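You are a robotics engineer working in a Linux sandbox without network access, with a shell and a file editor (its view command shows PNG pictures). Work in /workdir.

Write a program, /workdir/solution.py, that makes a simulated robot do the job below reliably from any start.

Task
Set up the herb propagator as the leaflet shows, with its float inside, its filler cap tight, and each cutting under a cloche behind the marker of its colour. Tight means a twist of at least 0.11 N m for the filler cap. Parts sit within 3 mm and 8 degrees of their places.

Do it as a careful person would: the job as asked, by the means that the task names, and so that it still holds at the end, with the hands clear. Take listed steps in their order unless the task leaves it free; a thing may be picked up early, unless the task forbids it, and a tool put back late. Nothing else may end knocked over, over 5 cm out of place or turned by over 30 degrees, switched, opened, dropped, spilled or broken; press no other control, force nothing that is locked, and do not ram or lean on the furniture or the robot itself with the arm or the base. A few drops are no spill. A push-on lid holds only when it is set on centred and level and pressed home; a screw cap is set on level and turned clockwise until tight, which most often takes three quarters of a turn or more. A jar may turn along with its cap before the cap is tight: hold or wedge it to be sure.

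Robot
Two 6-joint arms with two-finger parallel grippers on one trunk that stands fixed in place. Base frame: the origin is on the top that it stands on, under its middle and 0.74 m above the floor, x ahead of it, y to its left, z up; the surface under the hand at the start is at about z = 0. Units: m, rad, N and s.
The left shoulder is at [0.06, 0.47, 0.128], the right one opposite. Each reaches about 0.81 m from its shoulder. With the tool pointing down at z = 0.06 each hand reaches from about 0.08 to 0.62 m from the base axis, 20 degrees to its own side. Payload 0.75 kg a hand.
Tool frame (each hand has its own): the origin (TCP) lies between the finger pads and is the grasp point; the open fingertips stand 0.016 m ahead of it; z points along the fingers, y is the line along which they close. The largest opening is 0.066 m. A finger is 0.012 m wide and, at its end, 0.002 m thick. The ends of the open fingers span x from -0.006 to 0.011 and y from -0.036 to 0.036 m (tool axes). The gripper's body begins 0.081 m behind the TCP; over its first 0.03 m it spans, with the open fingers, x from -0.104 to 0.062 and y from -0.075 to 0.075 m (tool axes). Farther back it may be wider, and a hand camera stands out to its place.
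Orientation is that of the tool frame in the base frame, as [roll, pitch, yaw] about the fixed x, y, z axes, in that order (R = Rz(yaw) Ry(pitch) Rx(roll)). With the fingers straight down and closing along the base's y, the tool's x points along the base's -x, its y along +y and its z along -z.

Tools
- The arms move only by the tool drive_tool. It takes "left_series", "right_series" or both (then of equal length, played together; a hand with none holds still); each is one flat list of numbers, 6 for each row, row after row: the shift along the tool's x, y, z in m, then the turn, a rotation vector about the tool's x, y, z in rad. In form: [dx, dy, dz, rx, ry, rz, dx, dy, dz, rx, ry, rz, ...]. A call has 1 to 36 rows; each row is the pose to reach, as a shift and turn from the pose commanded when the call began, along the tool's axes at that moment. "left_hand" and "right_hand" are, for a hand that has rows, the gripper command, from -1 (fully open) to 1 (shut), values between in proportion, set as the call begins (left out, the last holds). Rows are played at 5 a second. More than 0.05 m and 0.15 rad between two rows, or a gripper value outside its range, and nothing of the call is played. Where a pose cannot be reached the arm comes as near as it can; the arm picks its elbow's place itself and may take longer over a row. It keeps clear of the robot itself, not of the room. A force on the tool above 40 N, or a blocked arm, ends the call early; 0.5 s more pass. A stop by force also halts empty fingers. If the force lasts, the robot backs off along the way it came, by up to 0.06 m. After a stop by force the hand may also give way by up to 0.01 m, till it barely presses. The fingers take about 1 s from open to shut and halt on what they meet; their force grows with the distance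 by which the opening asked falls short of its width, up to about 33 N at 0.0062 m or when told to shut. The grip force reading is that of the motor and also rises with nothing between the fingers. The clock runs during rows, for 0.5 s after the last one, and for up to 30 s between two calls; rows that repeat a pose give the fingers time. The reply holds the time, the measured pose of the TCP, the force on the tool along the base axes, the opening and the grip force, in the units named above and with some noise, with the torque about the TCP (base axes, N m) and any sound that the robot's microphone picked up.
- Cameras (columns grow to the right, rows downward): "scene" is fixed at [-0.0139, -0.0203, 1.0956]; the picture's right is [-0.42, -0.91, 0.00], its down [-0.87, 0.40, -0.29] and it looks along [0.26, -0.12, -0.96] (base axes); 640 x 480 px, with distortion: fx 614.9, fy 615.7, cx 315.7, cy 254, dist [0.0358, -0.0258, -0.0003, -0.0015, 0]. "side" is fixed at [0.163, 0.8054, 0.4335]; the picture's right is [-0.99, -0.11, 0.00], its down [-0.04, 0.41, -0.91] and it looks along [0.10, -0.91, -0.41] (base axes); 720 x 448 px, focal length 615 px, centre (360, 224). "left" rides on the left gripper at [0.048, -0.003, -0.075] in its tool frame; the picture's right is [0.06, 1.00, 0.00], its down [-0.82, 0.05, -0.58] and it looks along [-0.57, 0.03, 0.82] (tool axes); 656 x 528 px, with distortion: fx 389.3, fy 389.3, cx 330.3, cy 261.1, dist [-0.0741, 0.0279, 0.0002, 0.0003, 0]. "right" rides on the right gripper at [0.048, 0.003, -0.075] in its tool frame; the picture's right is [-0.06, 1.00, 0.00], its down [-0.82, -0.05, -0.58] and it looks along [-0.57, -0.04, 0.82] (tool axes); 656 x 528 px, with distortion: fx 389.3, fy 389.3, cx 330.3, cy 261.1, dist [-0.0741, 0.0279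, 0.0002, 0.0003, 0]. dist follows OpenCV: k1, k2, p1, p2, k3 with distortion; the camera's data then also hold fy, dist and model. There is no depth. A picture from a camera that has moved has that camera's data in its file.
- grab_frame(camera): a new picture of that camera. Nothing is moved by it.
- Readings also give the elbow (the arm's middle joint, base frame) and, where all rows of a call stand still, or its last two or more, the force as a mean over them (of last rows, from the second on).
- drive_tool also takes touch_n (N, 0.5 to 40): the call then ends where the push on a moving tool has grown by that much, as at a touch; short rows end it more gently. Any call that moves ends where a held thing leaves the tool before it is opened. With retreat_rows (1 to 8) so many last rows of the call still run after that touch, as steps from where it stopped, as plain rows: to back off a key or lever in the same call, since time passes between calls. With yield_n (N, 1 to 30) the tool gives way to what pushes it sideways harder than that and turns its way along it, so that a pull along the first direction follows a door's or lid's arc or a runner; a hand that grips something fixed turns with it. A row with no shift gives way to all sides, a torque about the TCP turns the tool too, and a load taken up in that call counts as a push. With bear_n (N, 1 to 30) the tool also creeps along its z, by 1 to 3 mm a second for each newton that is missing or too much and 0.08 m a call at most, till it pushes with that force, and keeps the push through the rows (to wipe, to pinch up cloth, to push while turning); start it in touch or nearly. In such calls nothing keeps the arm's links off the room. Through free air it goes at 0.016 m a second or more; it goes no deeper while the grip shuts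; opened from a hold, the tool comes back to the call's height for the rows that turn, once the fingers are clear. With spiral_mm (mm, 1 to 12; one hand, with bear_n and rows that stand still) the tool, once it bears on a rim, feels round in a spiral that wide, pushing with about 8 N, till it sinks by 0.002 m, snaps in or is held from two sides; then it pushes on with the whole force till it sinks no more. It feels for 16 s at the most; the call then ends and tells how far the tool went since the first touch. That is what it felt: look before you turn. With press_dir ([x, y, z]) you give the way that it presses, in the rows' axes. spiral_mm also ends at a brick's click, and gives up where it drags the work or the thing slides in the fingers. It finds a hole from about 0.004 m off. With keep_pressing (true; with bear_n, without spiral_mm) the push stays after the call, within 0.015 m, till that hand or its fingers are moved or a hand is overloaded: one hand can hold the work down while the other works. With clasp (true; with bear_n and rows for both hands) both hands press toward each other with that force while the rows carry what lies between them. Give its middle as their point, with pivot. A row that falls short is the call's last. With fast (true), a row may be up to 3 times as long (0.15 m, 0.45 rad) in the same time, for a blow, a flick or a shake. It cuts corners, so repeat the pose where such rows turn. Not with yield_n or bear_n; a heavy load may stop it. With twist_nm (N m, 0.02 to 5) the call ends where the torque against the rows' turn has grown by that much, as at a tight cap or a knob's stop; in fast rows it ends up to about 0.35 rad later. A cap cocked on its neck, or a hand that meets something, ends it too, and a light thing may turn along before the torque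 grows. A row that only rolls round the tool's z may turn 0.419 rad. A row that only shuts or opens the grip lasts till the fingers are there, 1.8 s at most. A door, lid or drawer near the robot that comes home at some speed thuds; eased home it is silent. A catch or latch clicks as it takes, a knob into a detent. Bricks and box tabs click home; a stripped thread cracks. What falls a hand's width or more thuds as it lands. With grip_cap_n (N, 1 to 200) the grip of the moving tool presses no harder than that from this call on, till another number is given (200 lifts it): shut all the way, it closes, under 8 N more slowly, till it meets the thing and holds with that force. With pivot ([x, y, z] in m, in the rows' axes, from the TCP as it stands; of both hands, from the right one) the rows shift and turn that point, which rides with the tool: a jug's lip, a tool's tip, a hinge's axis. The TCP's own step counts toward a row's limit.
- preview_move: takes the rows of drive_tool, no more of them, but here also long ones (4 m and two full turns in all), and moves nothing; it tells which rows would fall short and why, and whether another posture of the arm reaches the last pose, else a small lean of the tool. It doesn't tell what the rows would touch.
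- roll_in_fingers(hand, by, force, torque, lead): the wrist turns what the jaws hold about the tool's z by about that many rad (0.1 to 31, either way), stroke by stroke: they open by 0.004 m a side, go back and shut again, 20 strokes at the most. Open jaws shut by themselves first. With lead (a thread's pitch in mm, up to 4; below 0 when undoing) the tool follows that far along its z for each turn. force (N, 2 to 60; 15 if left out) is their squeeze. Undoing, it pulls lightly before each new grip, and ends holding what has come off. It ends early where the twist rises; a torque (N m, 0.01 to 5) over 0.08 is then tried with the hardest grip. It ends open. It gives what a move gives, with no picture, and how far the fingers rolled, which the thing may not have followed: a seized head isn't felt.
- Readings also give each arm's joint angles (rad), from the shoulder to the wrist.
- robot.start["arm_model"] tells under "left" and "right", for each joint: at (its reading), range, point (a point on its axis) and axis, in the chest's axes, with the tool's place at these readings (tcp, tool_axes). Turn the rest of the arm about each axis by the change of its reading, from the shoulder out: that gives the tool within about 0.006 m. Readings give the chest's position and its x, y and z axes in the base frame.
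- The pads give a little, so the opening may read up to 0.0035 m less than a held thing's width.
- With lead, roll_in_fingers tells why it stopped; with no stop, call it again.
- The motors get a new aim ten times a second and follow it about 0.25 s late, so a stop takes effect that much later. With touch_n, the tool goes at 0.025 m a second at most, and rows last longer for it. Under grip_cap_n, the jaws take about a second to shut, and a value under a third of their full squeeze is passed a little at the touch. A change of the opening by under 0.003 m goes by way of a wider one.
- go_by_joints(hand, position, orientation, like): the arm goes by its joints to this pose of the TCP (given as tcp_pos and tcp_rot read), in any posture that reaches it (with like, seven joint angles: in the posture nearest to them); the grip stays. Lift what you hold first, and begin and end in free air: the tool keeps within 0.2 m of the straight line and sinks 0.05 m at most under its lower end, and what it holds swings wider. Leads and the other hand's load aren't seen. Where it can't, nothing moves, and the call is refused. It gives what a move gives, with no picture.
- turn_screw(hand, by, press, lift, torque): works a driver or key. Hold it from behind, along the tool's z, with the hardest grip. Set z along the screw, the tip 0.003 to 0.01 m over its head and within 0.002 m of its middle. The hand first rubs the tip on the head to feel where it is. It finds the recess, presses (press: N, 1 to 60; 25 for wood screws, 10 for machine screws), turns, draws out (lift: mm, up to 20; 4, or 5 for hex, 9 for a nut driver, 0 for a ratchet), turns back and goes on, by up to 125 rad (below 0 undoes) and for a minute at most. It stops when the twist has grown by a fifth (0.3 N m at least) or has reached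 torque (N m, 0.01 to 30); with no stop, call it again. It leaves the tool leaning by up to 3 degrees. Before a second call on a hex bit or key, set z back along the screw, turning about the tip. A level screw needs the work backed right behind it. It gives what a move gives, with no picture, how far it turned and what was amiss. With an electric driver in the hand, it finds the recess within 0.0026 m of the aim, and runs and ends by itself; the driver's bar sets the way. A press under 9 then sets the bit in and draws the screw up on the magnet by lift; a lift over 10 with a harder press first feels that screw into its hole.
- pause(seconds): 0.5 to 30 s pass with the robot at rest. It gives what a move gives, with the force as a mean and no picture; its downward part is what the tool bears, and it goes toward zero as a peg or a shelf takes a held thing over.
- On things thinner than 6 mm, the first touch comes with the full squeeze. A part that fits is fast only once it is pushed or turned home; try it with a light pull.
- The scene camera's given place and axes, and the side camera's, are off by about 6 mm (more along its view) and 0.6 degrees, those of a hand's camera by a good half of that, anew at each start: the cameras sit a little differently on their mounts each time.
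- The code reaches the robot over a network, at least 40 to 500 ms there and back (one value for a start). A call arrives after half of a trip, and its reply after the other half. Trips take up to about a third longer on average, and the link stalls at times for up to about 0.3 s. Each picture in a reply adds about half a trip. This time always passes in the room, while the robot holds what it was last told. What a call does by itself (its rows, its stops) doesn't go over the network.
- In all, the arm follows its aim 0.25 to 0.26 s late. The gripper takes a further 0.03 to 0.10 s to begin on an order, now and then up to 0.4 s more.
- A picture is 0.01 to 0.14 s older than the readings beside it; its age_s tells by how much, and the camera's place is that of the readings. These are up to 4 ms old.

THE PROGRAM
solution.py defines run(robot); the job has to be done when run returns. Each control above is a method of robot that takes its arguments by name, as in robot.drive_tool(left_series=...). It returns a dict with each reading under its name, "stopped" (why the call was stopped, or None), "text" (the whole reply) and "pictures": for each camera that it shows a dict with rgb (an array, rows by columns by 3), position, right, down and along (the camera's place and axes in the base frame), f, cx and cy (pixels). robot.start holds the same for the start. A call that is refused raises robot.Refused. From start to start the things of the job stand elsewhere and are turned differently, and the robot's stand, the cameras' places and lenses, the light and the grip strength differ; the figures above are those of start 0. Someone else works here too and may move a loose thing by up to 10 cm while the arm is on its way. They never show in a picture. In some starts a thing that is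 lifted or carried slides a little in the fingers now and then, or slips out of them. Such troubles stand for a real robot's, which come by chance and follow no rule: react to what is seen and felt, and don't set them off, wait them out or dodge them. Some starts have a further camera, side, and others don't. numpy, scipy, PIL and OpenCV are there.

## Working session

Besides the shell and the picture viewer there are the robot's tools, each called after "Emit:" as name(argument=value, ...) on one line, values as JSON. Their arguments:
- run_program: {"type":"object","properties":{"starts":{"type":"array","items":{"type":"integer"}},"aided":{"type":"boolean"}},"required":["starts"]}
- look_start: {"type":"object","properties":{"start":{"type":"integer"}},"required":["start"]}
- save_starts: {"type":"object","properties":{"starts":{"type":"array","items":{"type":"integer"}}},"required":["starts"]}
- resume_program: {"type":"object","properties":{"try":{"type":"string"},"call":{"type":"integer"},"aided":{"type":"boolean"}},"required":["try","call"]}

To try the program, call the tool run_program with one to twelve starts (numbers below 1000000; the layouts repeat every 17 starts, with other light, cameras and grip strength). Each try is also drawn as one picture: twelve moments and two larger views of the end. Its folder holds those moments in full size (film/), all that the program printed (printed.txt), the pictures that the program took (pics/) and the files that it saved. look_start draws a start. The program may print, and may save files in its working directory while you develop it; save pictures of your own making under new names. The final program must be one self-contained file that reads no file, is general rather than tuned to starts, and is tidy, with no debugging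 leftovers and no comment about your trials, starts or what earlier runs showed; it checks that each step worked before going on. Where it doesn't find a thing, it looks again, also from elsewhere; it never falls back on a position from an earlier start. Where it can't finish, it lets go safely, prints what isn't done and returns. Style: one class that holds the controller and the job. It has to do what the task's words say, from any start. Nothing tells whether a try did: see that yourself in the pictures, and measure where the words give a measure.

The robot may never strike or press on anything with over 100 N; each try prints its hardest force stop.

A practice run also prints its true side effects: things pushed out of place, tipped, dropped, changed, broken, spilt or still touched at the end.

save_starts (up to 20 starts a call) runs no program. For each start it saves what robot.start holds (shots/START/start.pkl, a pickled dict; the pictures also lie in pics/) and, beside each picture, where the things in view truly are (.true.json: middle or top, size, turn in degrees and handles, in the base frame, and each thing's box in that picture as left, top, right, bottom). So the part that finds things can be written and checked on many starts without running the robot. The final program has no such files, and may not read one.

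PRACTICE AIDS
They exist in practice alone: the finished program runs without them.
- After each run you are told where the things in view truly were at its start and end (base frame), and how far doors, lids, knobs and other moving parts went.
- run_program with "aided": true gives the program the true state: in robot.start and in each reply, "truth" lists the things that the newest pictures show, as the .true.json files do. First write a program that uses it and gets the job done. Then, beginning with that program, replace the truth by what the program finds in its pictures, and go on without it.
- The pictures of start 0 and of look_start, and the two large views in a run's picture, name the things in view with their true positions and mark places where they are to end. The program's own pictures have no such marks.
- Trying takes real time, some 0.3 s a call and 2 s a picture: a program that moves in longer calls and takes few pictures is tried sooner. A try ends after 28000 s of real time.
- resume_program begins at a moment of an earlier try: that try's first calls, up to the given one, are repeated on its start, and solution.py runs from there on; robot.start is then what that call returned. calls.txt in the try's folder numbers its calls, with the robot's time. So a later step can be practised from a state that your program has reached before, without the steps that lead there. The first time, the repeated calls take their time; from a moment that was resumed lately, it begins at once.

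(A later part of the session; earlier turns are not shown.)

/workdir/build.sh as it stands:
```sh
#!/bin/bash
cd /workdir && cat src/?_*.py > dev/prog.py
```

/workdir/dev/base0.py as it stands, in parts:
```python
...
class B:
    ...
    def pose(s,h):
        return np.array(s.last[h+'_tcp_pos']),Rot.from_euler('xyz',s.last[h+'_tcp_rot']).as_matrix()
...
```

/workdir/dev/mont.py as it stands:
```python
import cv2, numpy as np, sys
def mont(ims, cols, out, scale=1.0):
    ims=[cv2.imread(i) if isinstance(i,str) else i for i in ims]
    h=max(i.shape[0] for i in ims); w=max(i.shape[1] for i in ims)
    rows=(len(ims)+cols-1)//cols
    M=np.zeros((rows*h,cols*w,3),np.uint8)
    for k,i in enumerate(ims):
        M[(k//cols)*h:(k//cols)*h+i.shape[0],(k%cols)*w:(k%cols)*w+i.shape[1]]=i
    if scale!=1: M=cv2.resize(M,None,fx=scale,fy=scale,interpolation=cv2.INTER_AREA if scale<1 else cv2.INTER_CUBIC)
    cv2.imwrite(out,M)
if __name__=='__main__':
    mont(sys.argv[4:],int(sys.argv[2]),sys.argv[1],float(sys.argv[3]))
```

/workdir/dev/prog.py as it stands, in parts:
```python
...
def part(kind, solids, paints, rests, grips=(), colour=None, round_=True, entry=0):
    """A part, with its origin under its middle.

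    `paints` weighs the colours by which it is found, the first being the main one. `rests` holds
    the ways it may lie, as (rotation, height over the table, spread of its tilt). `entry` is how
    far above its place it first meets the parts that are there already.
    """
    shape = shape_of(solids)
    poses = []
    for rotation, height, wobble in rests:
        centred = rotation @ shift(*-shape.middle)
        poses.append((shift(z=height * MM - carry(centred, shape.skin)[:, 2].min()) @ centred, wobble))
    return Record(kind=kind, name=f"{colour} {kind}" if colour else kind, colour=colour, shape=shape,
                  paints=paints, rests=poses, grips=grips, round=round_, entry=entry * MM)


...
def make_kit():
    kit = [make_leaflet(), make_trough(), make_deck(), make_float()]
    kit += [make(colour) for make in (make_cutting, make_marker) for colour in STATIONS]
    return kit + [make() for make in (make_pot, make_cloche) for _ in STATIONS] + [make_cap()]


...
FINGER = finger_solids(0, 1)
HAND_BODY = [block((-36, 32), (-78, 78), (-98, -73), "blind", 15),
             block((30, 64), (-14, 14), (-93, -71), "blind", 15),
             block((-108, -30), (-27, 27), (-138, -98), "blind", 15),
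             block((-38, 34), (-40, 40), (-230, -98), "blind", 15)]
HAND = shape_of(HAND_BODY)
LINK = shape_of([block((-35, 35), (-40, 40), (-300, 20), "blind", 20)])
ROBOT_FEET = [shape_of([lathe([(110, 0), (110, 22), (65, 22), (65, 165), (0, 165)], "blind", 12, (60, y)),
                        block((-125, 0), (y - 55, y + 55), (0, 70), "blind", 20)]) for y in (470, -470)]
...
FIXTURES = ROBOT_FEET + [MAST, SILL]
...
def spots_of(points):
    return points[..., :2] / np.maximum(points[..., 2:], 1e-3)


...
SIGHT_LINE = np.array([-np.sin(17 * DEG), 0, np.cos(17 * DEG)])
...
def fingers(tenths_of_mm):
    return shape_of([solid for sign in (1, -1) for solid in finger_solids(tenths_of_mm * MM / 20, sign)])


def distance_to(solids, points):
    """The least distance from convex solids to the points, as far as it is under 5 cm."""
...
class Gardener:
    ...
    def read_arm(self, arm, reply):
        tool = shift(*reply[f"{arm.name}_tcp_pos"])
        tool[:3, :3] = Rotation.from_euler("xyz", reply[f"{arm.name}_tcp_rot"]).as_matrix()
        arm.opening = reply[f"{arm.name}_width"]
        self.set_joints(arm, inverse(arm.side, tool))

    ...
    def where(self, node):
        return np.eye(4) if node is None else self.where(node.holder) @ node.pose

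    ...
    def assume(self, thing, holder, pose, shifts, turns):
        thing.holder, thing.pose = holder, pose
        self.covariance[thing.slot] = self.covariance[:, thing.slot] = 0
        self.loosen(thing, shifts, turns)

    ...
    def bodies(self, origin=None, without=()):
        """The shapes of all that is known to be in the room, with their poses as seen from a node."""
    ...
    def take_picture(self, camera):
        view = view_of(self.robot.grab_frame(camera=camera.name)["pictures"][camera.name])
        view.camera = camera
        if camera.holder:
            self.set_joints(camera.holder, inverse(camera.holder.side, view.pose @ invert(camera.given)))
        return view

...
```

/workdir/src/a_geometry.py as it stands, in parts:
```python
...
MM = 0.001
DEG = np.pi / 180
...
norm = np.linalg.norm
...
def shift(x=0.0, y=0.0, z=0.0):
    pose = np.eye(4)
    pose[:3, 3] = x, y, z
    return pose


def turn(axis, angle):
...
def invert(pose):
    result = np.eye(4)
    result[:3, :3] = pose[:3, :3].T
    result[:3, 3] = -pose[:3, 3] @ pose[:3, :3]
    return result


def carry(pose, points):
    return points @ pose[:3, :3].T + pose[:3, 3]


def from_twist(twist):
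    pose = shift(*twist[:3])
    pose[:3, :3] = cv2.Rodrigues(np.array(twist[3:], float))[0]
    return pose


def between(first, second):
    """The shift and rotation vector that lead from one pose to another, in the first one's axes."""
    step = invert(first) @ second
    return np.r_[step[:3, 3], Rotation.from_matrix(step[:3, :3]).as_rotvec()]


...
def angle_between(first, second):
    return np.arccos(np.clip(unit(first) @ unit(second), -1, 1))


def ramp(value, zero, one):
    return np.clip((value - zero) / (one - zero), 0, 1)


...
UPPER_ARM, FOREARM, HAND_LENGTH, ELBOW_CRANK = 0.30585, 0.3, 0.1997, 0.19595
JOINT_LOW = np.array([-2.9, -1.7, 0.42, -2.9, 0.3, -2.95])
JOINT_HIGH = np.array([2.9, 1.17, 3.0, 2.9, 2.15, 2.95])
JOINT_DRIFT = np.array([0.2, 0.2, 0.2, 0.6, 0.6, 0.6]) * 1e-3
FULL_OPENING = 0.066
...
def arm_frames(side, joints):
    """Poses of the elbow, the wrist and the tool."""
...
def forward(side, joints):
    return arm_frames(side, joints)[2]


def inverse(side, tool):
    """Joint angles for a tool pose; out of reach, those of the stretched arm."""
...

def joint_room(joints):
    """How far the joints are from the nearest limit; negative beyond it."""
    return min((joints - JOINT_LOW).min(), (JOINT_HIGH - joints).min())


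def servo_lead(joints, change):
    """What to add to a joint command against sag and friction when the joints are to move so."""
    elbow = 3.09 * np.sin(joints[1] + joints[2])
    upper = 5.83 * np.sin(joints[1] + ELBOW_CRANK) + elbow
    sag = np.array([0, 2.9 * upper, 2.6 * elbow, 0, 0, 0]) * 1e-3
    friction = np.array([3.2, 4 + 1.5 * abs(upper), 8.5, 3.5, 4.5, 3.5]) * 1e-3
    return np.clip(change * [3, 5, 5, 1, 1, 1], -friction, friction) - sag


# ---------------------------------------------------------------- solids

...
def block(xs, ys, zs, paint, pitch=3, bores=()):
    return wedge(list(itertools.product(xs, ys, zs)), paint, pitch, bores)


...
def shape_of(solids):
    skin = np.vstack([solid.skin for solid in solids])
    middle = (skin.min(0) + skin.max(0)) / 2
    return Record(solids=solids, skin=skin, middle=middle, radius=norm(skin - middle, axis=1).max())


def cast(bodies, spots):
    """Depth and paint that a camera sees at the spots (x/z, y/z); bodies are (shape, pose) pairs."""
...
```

View /workdir/tmp/o.png

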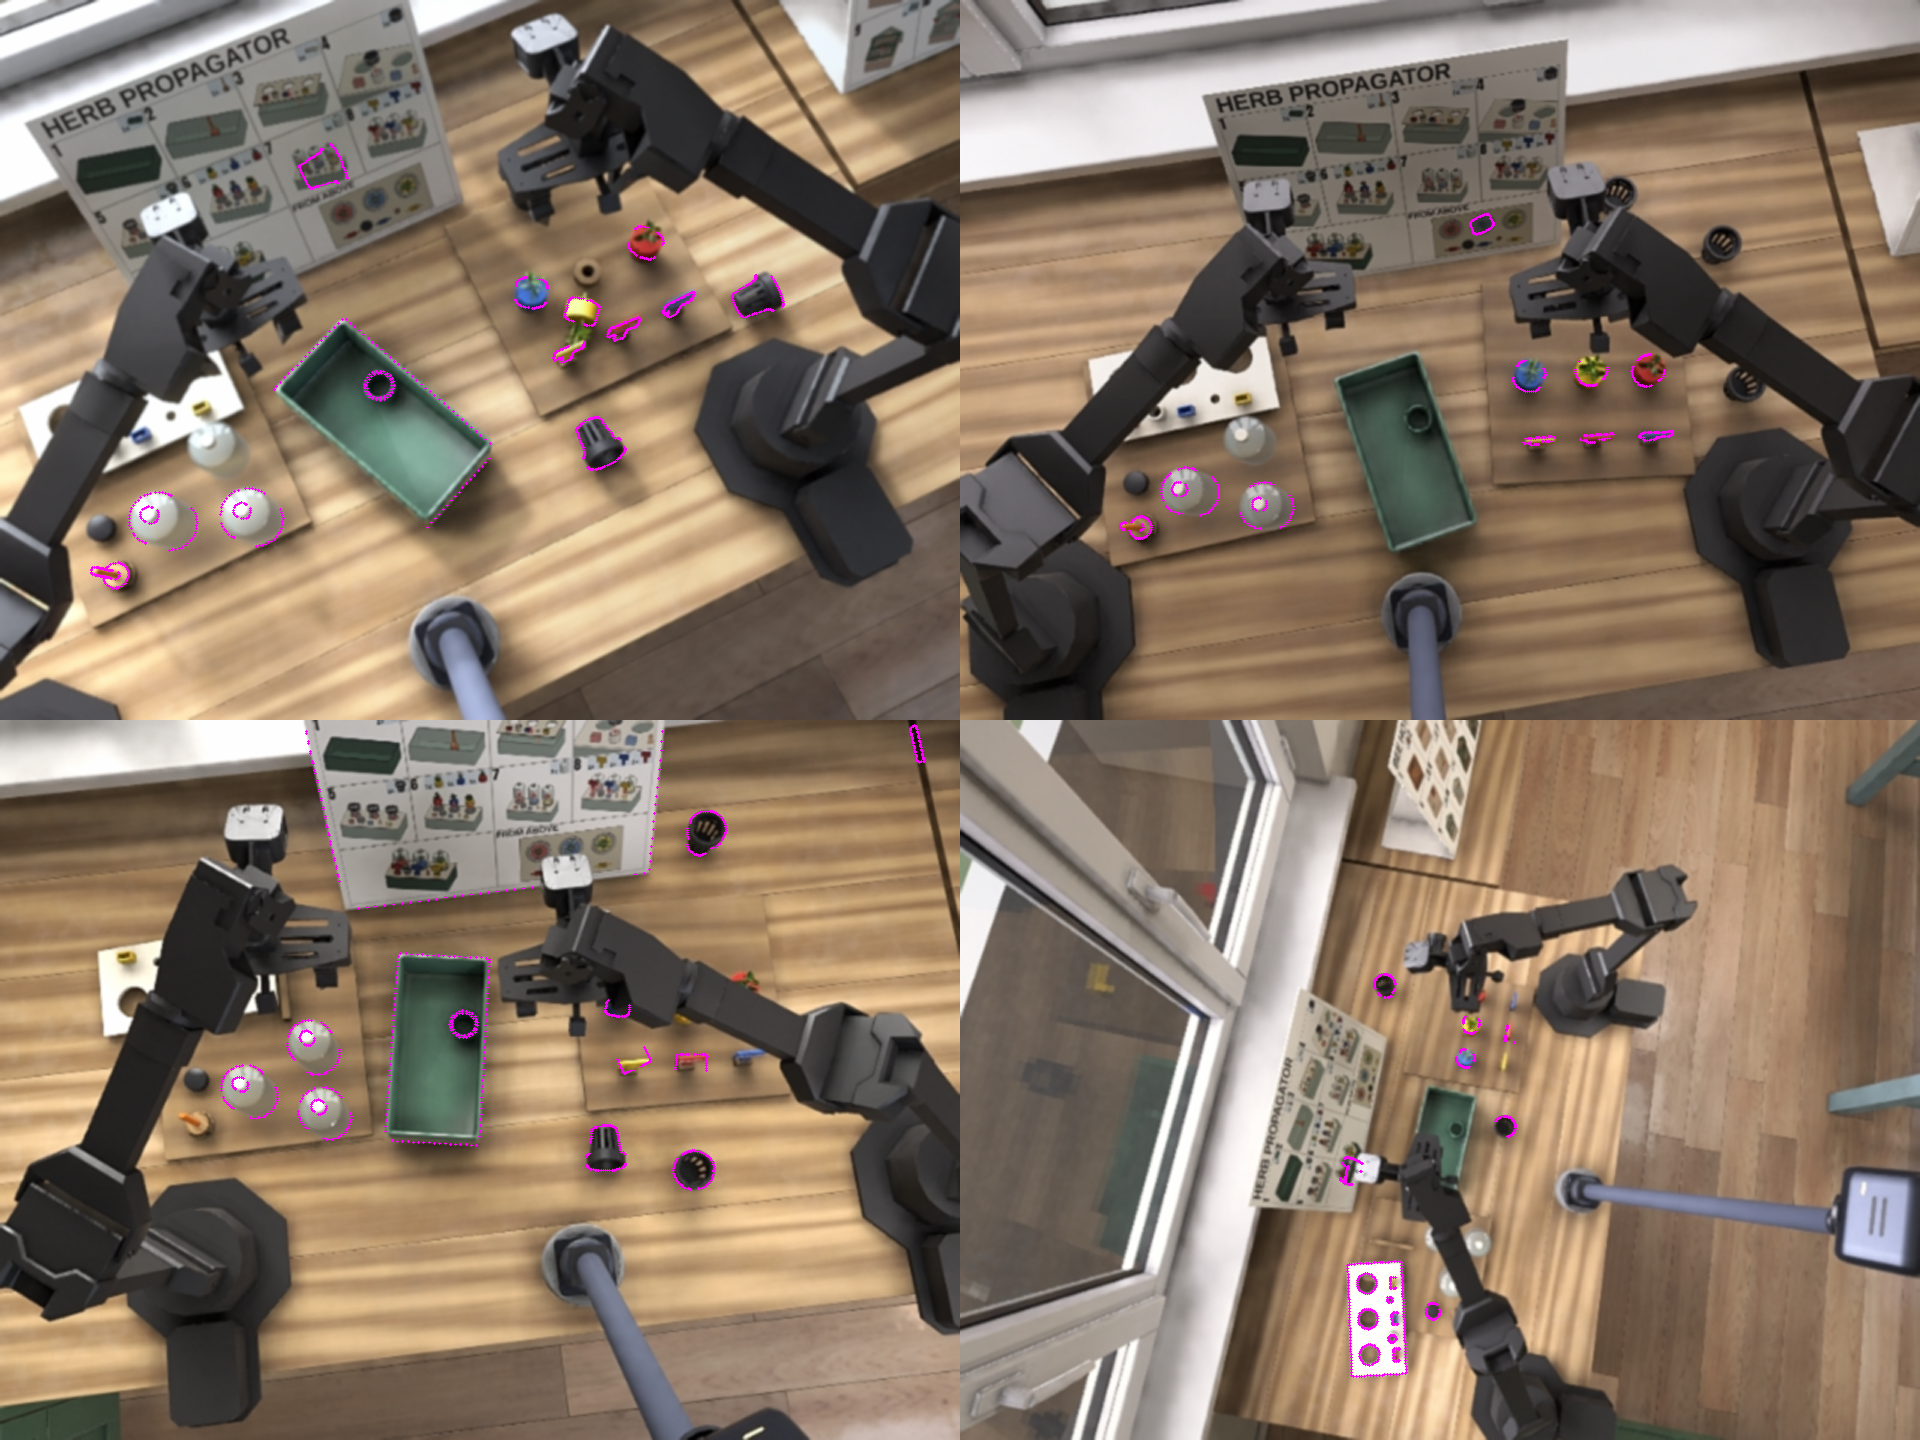

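View /workdir/start0/pics/000_right.png

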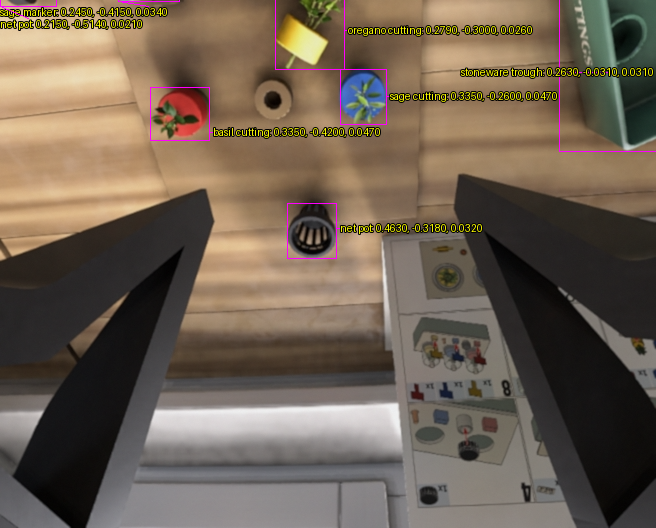

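```bash
cd /workdir && cat > src/f_motion.py <<'E'
    # ------------------------------------------------------------ moving

    def call(self, control, **arguments):
        reply = getattr(self.robot, control)(**arguments)
        for arm in self.arms:
            self.read_arm(arm, reply)
        return reply

    @staticmethod
    def joints_for(arm, tool):
        return inverse(arm.side, invert(arm.holder.pose) @ tool) - arm.offsets

    def command_anew(self, arm, joints):
        """Sends the arm to an absolute pose, from which later rows can be counted."""
        tool = forward(arm.side, joints)
        self.call("go_by_joints", hand=arm.name, position=tool[:3, 3].tolist(),
                  orientation=Rotation.from_matrix(tool[:3, :3]).as_euler("xyz").tolist())
        arm.command = joints

    def drive(self, arm, commands, opening=None, **options):
        """Plays a path through joint commands."""
        rows = []
        for first, last in zip([arm.command, *commands], commands):
            tools = [forward(arm.side, joints) for joints in np.linspace(first, last, 9)]
            pace = max(max(norm(step[:3]) / 0.04, norm(step[3:]) / 0.13) for step in map(between, tools, tools[1:]))
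            rows += list(np.linspace(first, last, int(8 * pace) + 2)[1:])
        if opening is not None:
            options[f"{arm.name}_hand"] = float(np.clip(1 - 2 * opening / FULL_OPENING, -1, 1))
        for start in range(0, len(rows), 36):
            origin, batch = forward(arm.side, arm.command), rows[start:start + 36]
            series = np.ravel([between(origin, forward(arm.side, row)) for row in batch]).tolist()
            reply = self.call("drive_tool", **{f"{arm.name}_series": series}, **options)
            arm.command = arm.joints if reply["stopped"] else batch[-1]
            if reply["stopped"]:
                raise RuntimeError(f"the {arm.name} arm was stopped: {reply['stopped']}")

    def set_fingers(self, arm, opening, **options):
        self.drive(arm, [arm.command], opening, **options)

    def step(self, arm, tool):
        """A short straight move that leads each joint by its sag and its friction."""
        wanted = self.joints_for(arm, tool)
        if joint_room(wanted) < -0.03:
            raise RuntimeError(f"the {arm.name} arm is at the end of its reach")
        sag, friction = joint_loads(wanted)
        change, strain = wanted - arm.joints, arm.command + joint_loads(arm.joints)[0] - arm.joints
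        lead = np.sign(change) * np.clip(np.sign(change) * strain, 0.8 * friction, 1.5 * friction + 0.003)
        command = np.where(np.abs(change) > 0.0005, wanted + lead - sag, arm.command)
        start = self.where(arm)
        way = between(start, tool)
        between_ends = np.linspace(0, 1, int(norm(way[:3]) / 0.015) + 2)[1:]
        self.drive(arm, [self.joints_for(arm, start @ from_twist(way * part_)) + command - wanted
                         for part_ in between_ends])

    def settle(self, arm, tool, tolerance=0.6 * MM):
        for _ in range(5):
            miss = between(self.where(arm), tool)
            if norm(miss[:3]) + 0.05 * norm(miss[3:]) < tolerance:
                return
            self.step(arm, tool)

    def obstacles(self, arm, without=()):
        return np.vstack([carry(pose, shape.skin) for shape, pose in self.bodies(None, [arm, arm.load, *without])])

    @staticmethod
    def clearance(arm, joints, opening, obstacles, load=None):
        """How near the hand, the forearm and a load come to the table or the obstacles."""
        _, wrist, tool = arm.holder.pose @ arm_frames(arm.side, joints + arm.offsets)
        near = obstacles[(np.abs(obstacles - wrist[:3, 3]) < (0.4 if load else 0.3)).all(1)]
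        points = carry(invert(tool), near)
        close = points[(np.abs(points - (-0.02, 0, -0.1)) < (0.12, 0.11, 0.16)).all(1)]
        folded = np.c_[close[:, 0], np.abs(close[:, 1]) - opening / 2, close[:, 2]]
        gaps = [distance_to(FINGER, folded), distance_to(HAND_BODY, close) - 3 * MM,
                distance_to(LINK.solids, carry(invert(wrist), near)) - 8 * MM,
                carry(tool, HAND_CORNERS)[:, 2].min() - 11 * MM]
        if load:
            gaps.append(distance_to([load.box], carry(invert(load.pose), points)))
        return min(gaps)

    def travel(self, arm, end, opening=None):
        """Swings the arm to a posture, over all that is in the way."""
        start, obstacles = arm.joints, self.obstacles(arm)
        widest = max(arm.opening, opening or 0)
        ends = [(forward(arm.side, joints)[:3, 3], self.clearance(arm, joints, widest, obstacles, arm.load))
                for joints in (start, end)]

        def margin(joints):
            at = forward(arm.side, joints)[:3, 3]
            needed = min(0.025, *[gap - 2 * MM + 0.25 * norm(at - point) for point, gap in ends])
            return self.clearance(arm, joints, widest, obstacles, arm.load) - needed

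        routes = []
        for rise in (0, 0.1, 0.2, 0.35, 0.55):
            lift = rise * np.array([0, -1, 0, 0, 0, 0])
            route = [start, start + lift, end + lift, end] if rise else [start, end]
            worst = min(margin(joints) for first, last in zip(route, route[1:])
                        for joints in np.linspace(first, last, int(np.abs(last - first) @ JOINT_LEVERS / 0.025) + 2))
            routes.append((worst, route))
            if worst >= 0:
                break
        worst, route = max(routes, key=lambda entry: entry[0])
        if worst < -0.015:
            raise RuntimeError(f"the {arm.name} arm finds no clear way")
        sag, friction = joint_loads(end)
        heading = np.where(end != route[-2], end - route[-2], end - start)
        command = end - sag + np.clip(3 * heading, -0.8 * friction, 0.8 * friction)
        self.drive(arm, [joints - joint_loads(joints)[0] for joints in route[1:-1]] + [command] * 2, opening)

    def park(self, *arms):
        for arm in arms:
            if np.abs(arm.joints - arm.home)[:3].max() > 0.1:
                self.travel(arm, arm.home)

    def other(self, arm):
        return self.arms[arm is self.arms[0]]

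    def inspect(self, point, distance, arms, thing=None, slant=20 * DEG):
        """Looks at a point with a hand camera, from a side that hasn't been tried lately."""
        choices = []
        for arm, yaw, lean in itertools.product(arms, np.arange(0, 360, 20) * DEG, np.arange(-60, 46, 15) * DEG):
            tool = turn("z", yaw) @ turn("y", np.pi + lean)
            sight = tool[:3, :3] @ SIGHT_LINE
            eye = point - distance * sight
            tool[:3, 3] = eye - tool[:3, :3] @ arm.camera.pose[:3, 3]
            joints = self.joints_for(arm, tool)
            if joint_room(joints) > 0.1:
                stale = sum(np.exp(-(norm(tool[:3, 3] - old[:3, 3]) / distance) ** 2 * 4
                                   - norm(between(tool, old)[3:]) ** 2) for old in self.vantages[-4:])
                effort = 0.25 * np.abs(joints - arm.joints).max() + 0.3 * abs(lean)
                choices.append([2 * stale + effort + 1.5 * abs(angle_between(sight, -Z) - slant), arm, tool, joints])
        obstacles, best = {arm.name: self.obstacles(arm) for arm in arms}, [np.inf]
        for cost, arm, tool, joints in sorted(choices, key=lambda choice: choice[0]):
            if cost < best[0] and self.clearance(arm, joints, FULL_OPENING, obstacles[arm.name]) > 0.025:
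                cost += 3 * self.hidden_share(thing, tool @ arm.camera.pose, arm) if thing else 0
                best = min(best, [cost, arm, tool, joints], key=lambda choice: choice[0])
        if best[0] == np.inf:
            return Record(seen=[])
        _, arm, tool, joints = best
        self.vantages.append(tool)
        self.travel(arm, joints, FULL_OPENING)
        return self.look(arm.camera, [thing])

    def hidden_share(self, thing, camera, arm):
        points = carry(invert(camera) @ self.where(thing), thing.shape.skin[::len(thing.shape.skin) // 60])
        depth = cast([(shape, invert(camera) @ pose) for shape, pose in self.bodies(None, [thing, arm])],
                     spots_of(points))[0]
        return np.mean(depth < points[:, 2] - 2 * MM)

E
python3 - <<'E'
p='/workdir/src/a_geometry.py'; s=open(p).read()
a=s.index("def joint_room"); b=s.index("# ---------------------------------------------------------------- solids")
s=s[:a]+'''def joint_room(joints):
    """How far the joints are from a limit, or from folding the hand's bracket onto the forearm."""
    folding = JOINT_HIGH[4] - 0.45 * ramp(abs(joints[5]), 1.6, 2.4) - joints[4]
    return min((joints - JOINT_LOW).min(), (JOINT_HIGH - joints).min(), folding)


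def joint_loads(joints):
    """By how much each joint sags, and by how much its friction keeps it short of its command."""
    elbow = 3.09 * np.sin(joints[1] + joints[2])
    upper = 5.83 * np.sin(joints[1] + ELBOW_CRANK) + elbow
    return (np.array([0, 2.9 * upper, 2.6 * elbow, 0, 0, 0]) * 1e-3,
            np.array([3.2, 4 + 1.5 * abs(upper), 8.5, 3.5, 4.5, 3.5]) * 1e-3)


'''+s[b:]
s=s.replace("JOINT_DRIFT =","JOINT_LEVERS = np.array([0.5, 0.5, 0.35, 0.15, 0.15, 0.1])\nJOINT_DRIFT =")
open(p,'w').write(s)
p='/workdir/src/b_models.py'; s=open(p).read()
s=s.replace("HAND = shape_of(HAND_BODY)\n","HAND = shape_of(HAND_BODY)\nHAND_CORNERS = np.vstack([solid.hull for solid in HAND_BODY])\n")
s=s.replace("paints=paints, rests=poses,","box=block(*np.c_[shape.skin.min(0), shape.skin.max(0)] / MM, \"\", 50),\n                  paints=paints, rests=poses,")
open(p,'w').write(s)
E
./build.sh
cat > dev/logged.py <<'E'
import sys,pickle,time,copy,os
sys.path.insert(0,'/workdir/dev')
import numpy as np
class Tap:
    """Logs all robot calls (pictures without pixels: those are in pics/)."""
    def __init__(s,robot):
        s._r=robot; s.start=robot.start; s.Refused=robot.Refused; s.log=[]; s.truth={}; s.n=0
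        s._rec('start',{},robot.start)
    def _rec(s,name,kw,r):
        q=dict(r); q['pictures']={c:{k:v for k,v in p.items() if k!='rgb'} for c,p in (r.get('pictures') or {}).items()}
        s.log.append(dict(name=name,kw=kw,r=q))
        if 't' in r: s.t=r['t']
    def __getattr__(s,name):
        f=getattr(s._r,name)
        def g(**kw):
            r=f(**kw); s.n+=1; s._rec(name,kw,r); return r
        return g
    def save(s): pickle.dump(s.log,open('log.pkl','wb'))
E
cat > solution.py <<'E'
import sys; sys.path.insert(0,'/workdir/dev')
from prog import *
from logged import Tap
class G(Gardener):
    def look(s,camera,also=()):
        return s.take_picture(camera)
def run(robot):
    robot=Tap(robot); g=G(robot)
    lf=g.things[0]; g.assume(lf,None,shift(.45,0,0),0,0); lf.found=True
    for a in g.arms: g.command_anew(a,a.home)
    g.look(g.scene)
    L,R=g.arms
    for a,pts in ((L,[(.25,.05),(.38,.25),(.25,.25)]),(R,[(.25,-.02),(.15,-.2),(.3,-.33),(.5,-.25),(.45,-.48),(.22,-.5)])):
        for p in pts: g.inspect(np.r_[p,0.02],0.34,[a])
        g.park(a)
    robot.save()
E
python3 -c "
import sys; sys.path.insert(0,'dev')
from tools import *
print([(t.name,len(t.shape.skin)) for t in make_kit()], len(HAND.skin), len(LINK.skin), len(fingers(660).skin), [len(f.skin) for f in FIXTURES])
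"
```

```text
[('leaflet', 1924), ('trough', 2185), ('deck', 2144), ('float', 491), ('red cutting', 545), ('blue cutting', 545), ('yellow cutting', 545), ('red marker', 244), ('blue marker', 244), ('yellow marker', 244), ('pot', 623), ('pot', 623), ('pot', 623), ('cloche', 637), ('cloche', 637), ('cloche', 637), ('cap', 285)] 580 348 1024 [697, 697, 741, 664]
```

Emit:
run_program(starts=[0], aided=true)

```text
start 0: the program ran to its end; ended at 43 s after 23 calls; force stops 0; side effects: none; picture: runs/009_start0/film.png
truly, at the start (base frame, m): stoneware trough middle [0.263, -0.031, 0.031], turned 24.0 degrees; level float middle [0.231, 0.315, 0.048], turned -89.0 degrees; pot deck middle [0.408, 0.234, 0.034], turned -89.0 degrees; net pot middle [0.137, -0.251, 0.021], turned -92.0 degrees; basil cutting middle [0.335, -0.42, 0.047], turned -90.0 degrees; basil marker middle [0.245, -0.34, 0.034], turned -90.0 degrees; cloche middle [0.263, 0.243, 0.051], turned -89.0 degrees; net pot middle [0.463, -0.318, 0.032], turned 117.0 degrees; sage cutting middle [0.335, -0.26, 0.047], turned -90.0 degrees; sage marker middle [0.245, -0.415, 0.034], turned -90.0 degrees; cloche middle [0.225, 0.15, 0.051], turned -89.0 degrees; net pot middle [0.215, -0.514, 0.021], turned -4.0 degrees; oregano cutting middle [0.279, -0.3, 0.026], turned 57.0 degrees; oregano marker middle [0.245, -0.265, 0.034], turned -90.0 degrees; cloche middle [0.313, 0.157, 0.051], turned -89.0 degrees; filler cap middle [0.291, 0.317, 0.016], turned -89.0 degrees
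truly, at the end (base frame, m): stoneware trough middle [0.263, -0.031, 0.031], turned 24.0 degrees; level float middle [0.231, 0.315, 0.048], turned -89.0 degrees; pot deck middle [0.408, 0.234, 0.034], turned -89.0 degrees; net pot middle [0.137, -0.251, 0.021], turned -92.0 degrees; basil cutting middle [0.335, -0.42, 0.047], turned -90.0 degrees; basil marker middle [0.245, -0.34, 0.034], turned -90.0 degrees; cloche middle [0.263, 0.243, 0.051], turned -89.0 degrees; net pot middle [0.463, -0.318, 0.032], turned 117.0 degrees; sage cutting middle [0.335, -0.26, 0.047], turned -90.0 degrees; sage marker middle [0.245, -0.415, 0.034], turned -90.0 degrees; cloche middle [0.225, 0.15, 0.051], turned -89.0 degrees; net pot middle [0.215, -0.514, 0.021], turned -4.0 degrees; oregano cutting middle [0.279, -0.3, 0.026], turned 57.0 degrees; oregano marker middle [0.245, -0.265, 0.034], turned -90.0 degrees; cloche middle [0.313, 0.157, 0.051], turned -89.0 degrees; filler cap middle [0.291, 0.317, 0.016], turned -89.0 degrees
```

```bash
cd /workdir; ls runs runs/009_start0 runs/009_start0/pics | head -70; python3 dev/mont.py tmp/o.png 4 0.62 $(ls runs/009_start0/pics/*.png | tail -10)
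```

```text
runs:
002_start1
003_start0
004_start0
004_start6
005_start0
006_start0
006_start5
006_start9
007_start0
009_start0

runs/009_start0:
calls.txt
film
film.png
log.pkl
pics
printed.txt
solution.py

runs/009_start0/pics:
000_left.json
000_left.png
000_right.json
000_right.png
000_scene.json
000_scene.png
000_side.json
000_side.png
003_scene.json
003_scene.png
005_left.json
005_left.png
008_left.json
008_left.png
010_left.json
010_left.png
014_right.json
014_right.png
017_right.json
017_right.png
019_right.json
019_right.png
022_right.json
022_right.png
024_right.json
024_right.png
027_right.json
027_right.png
```

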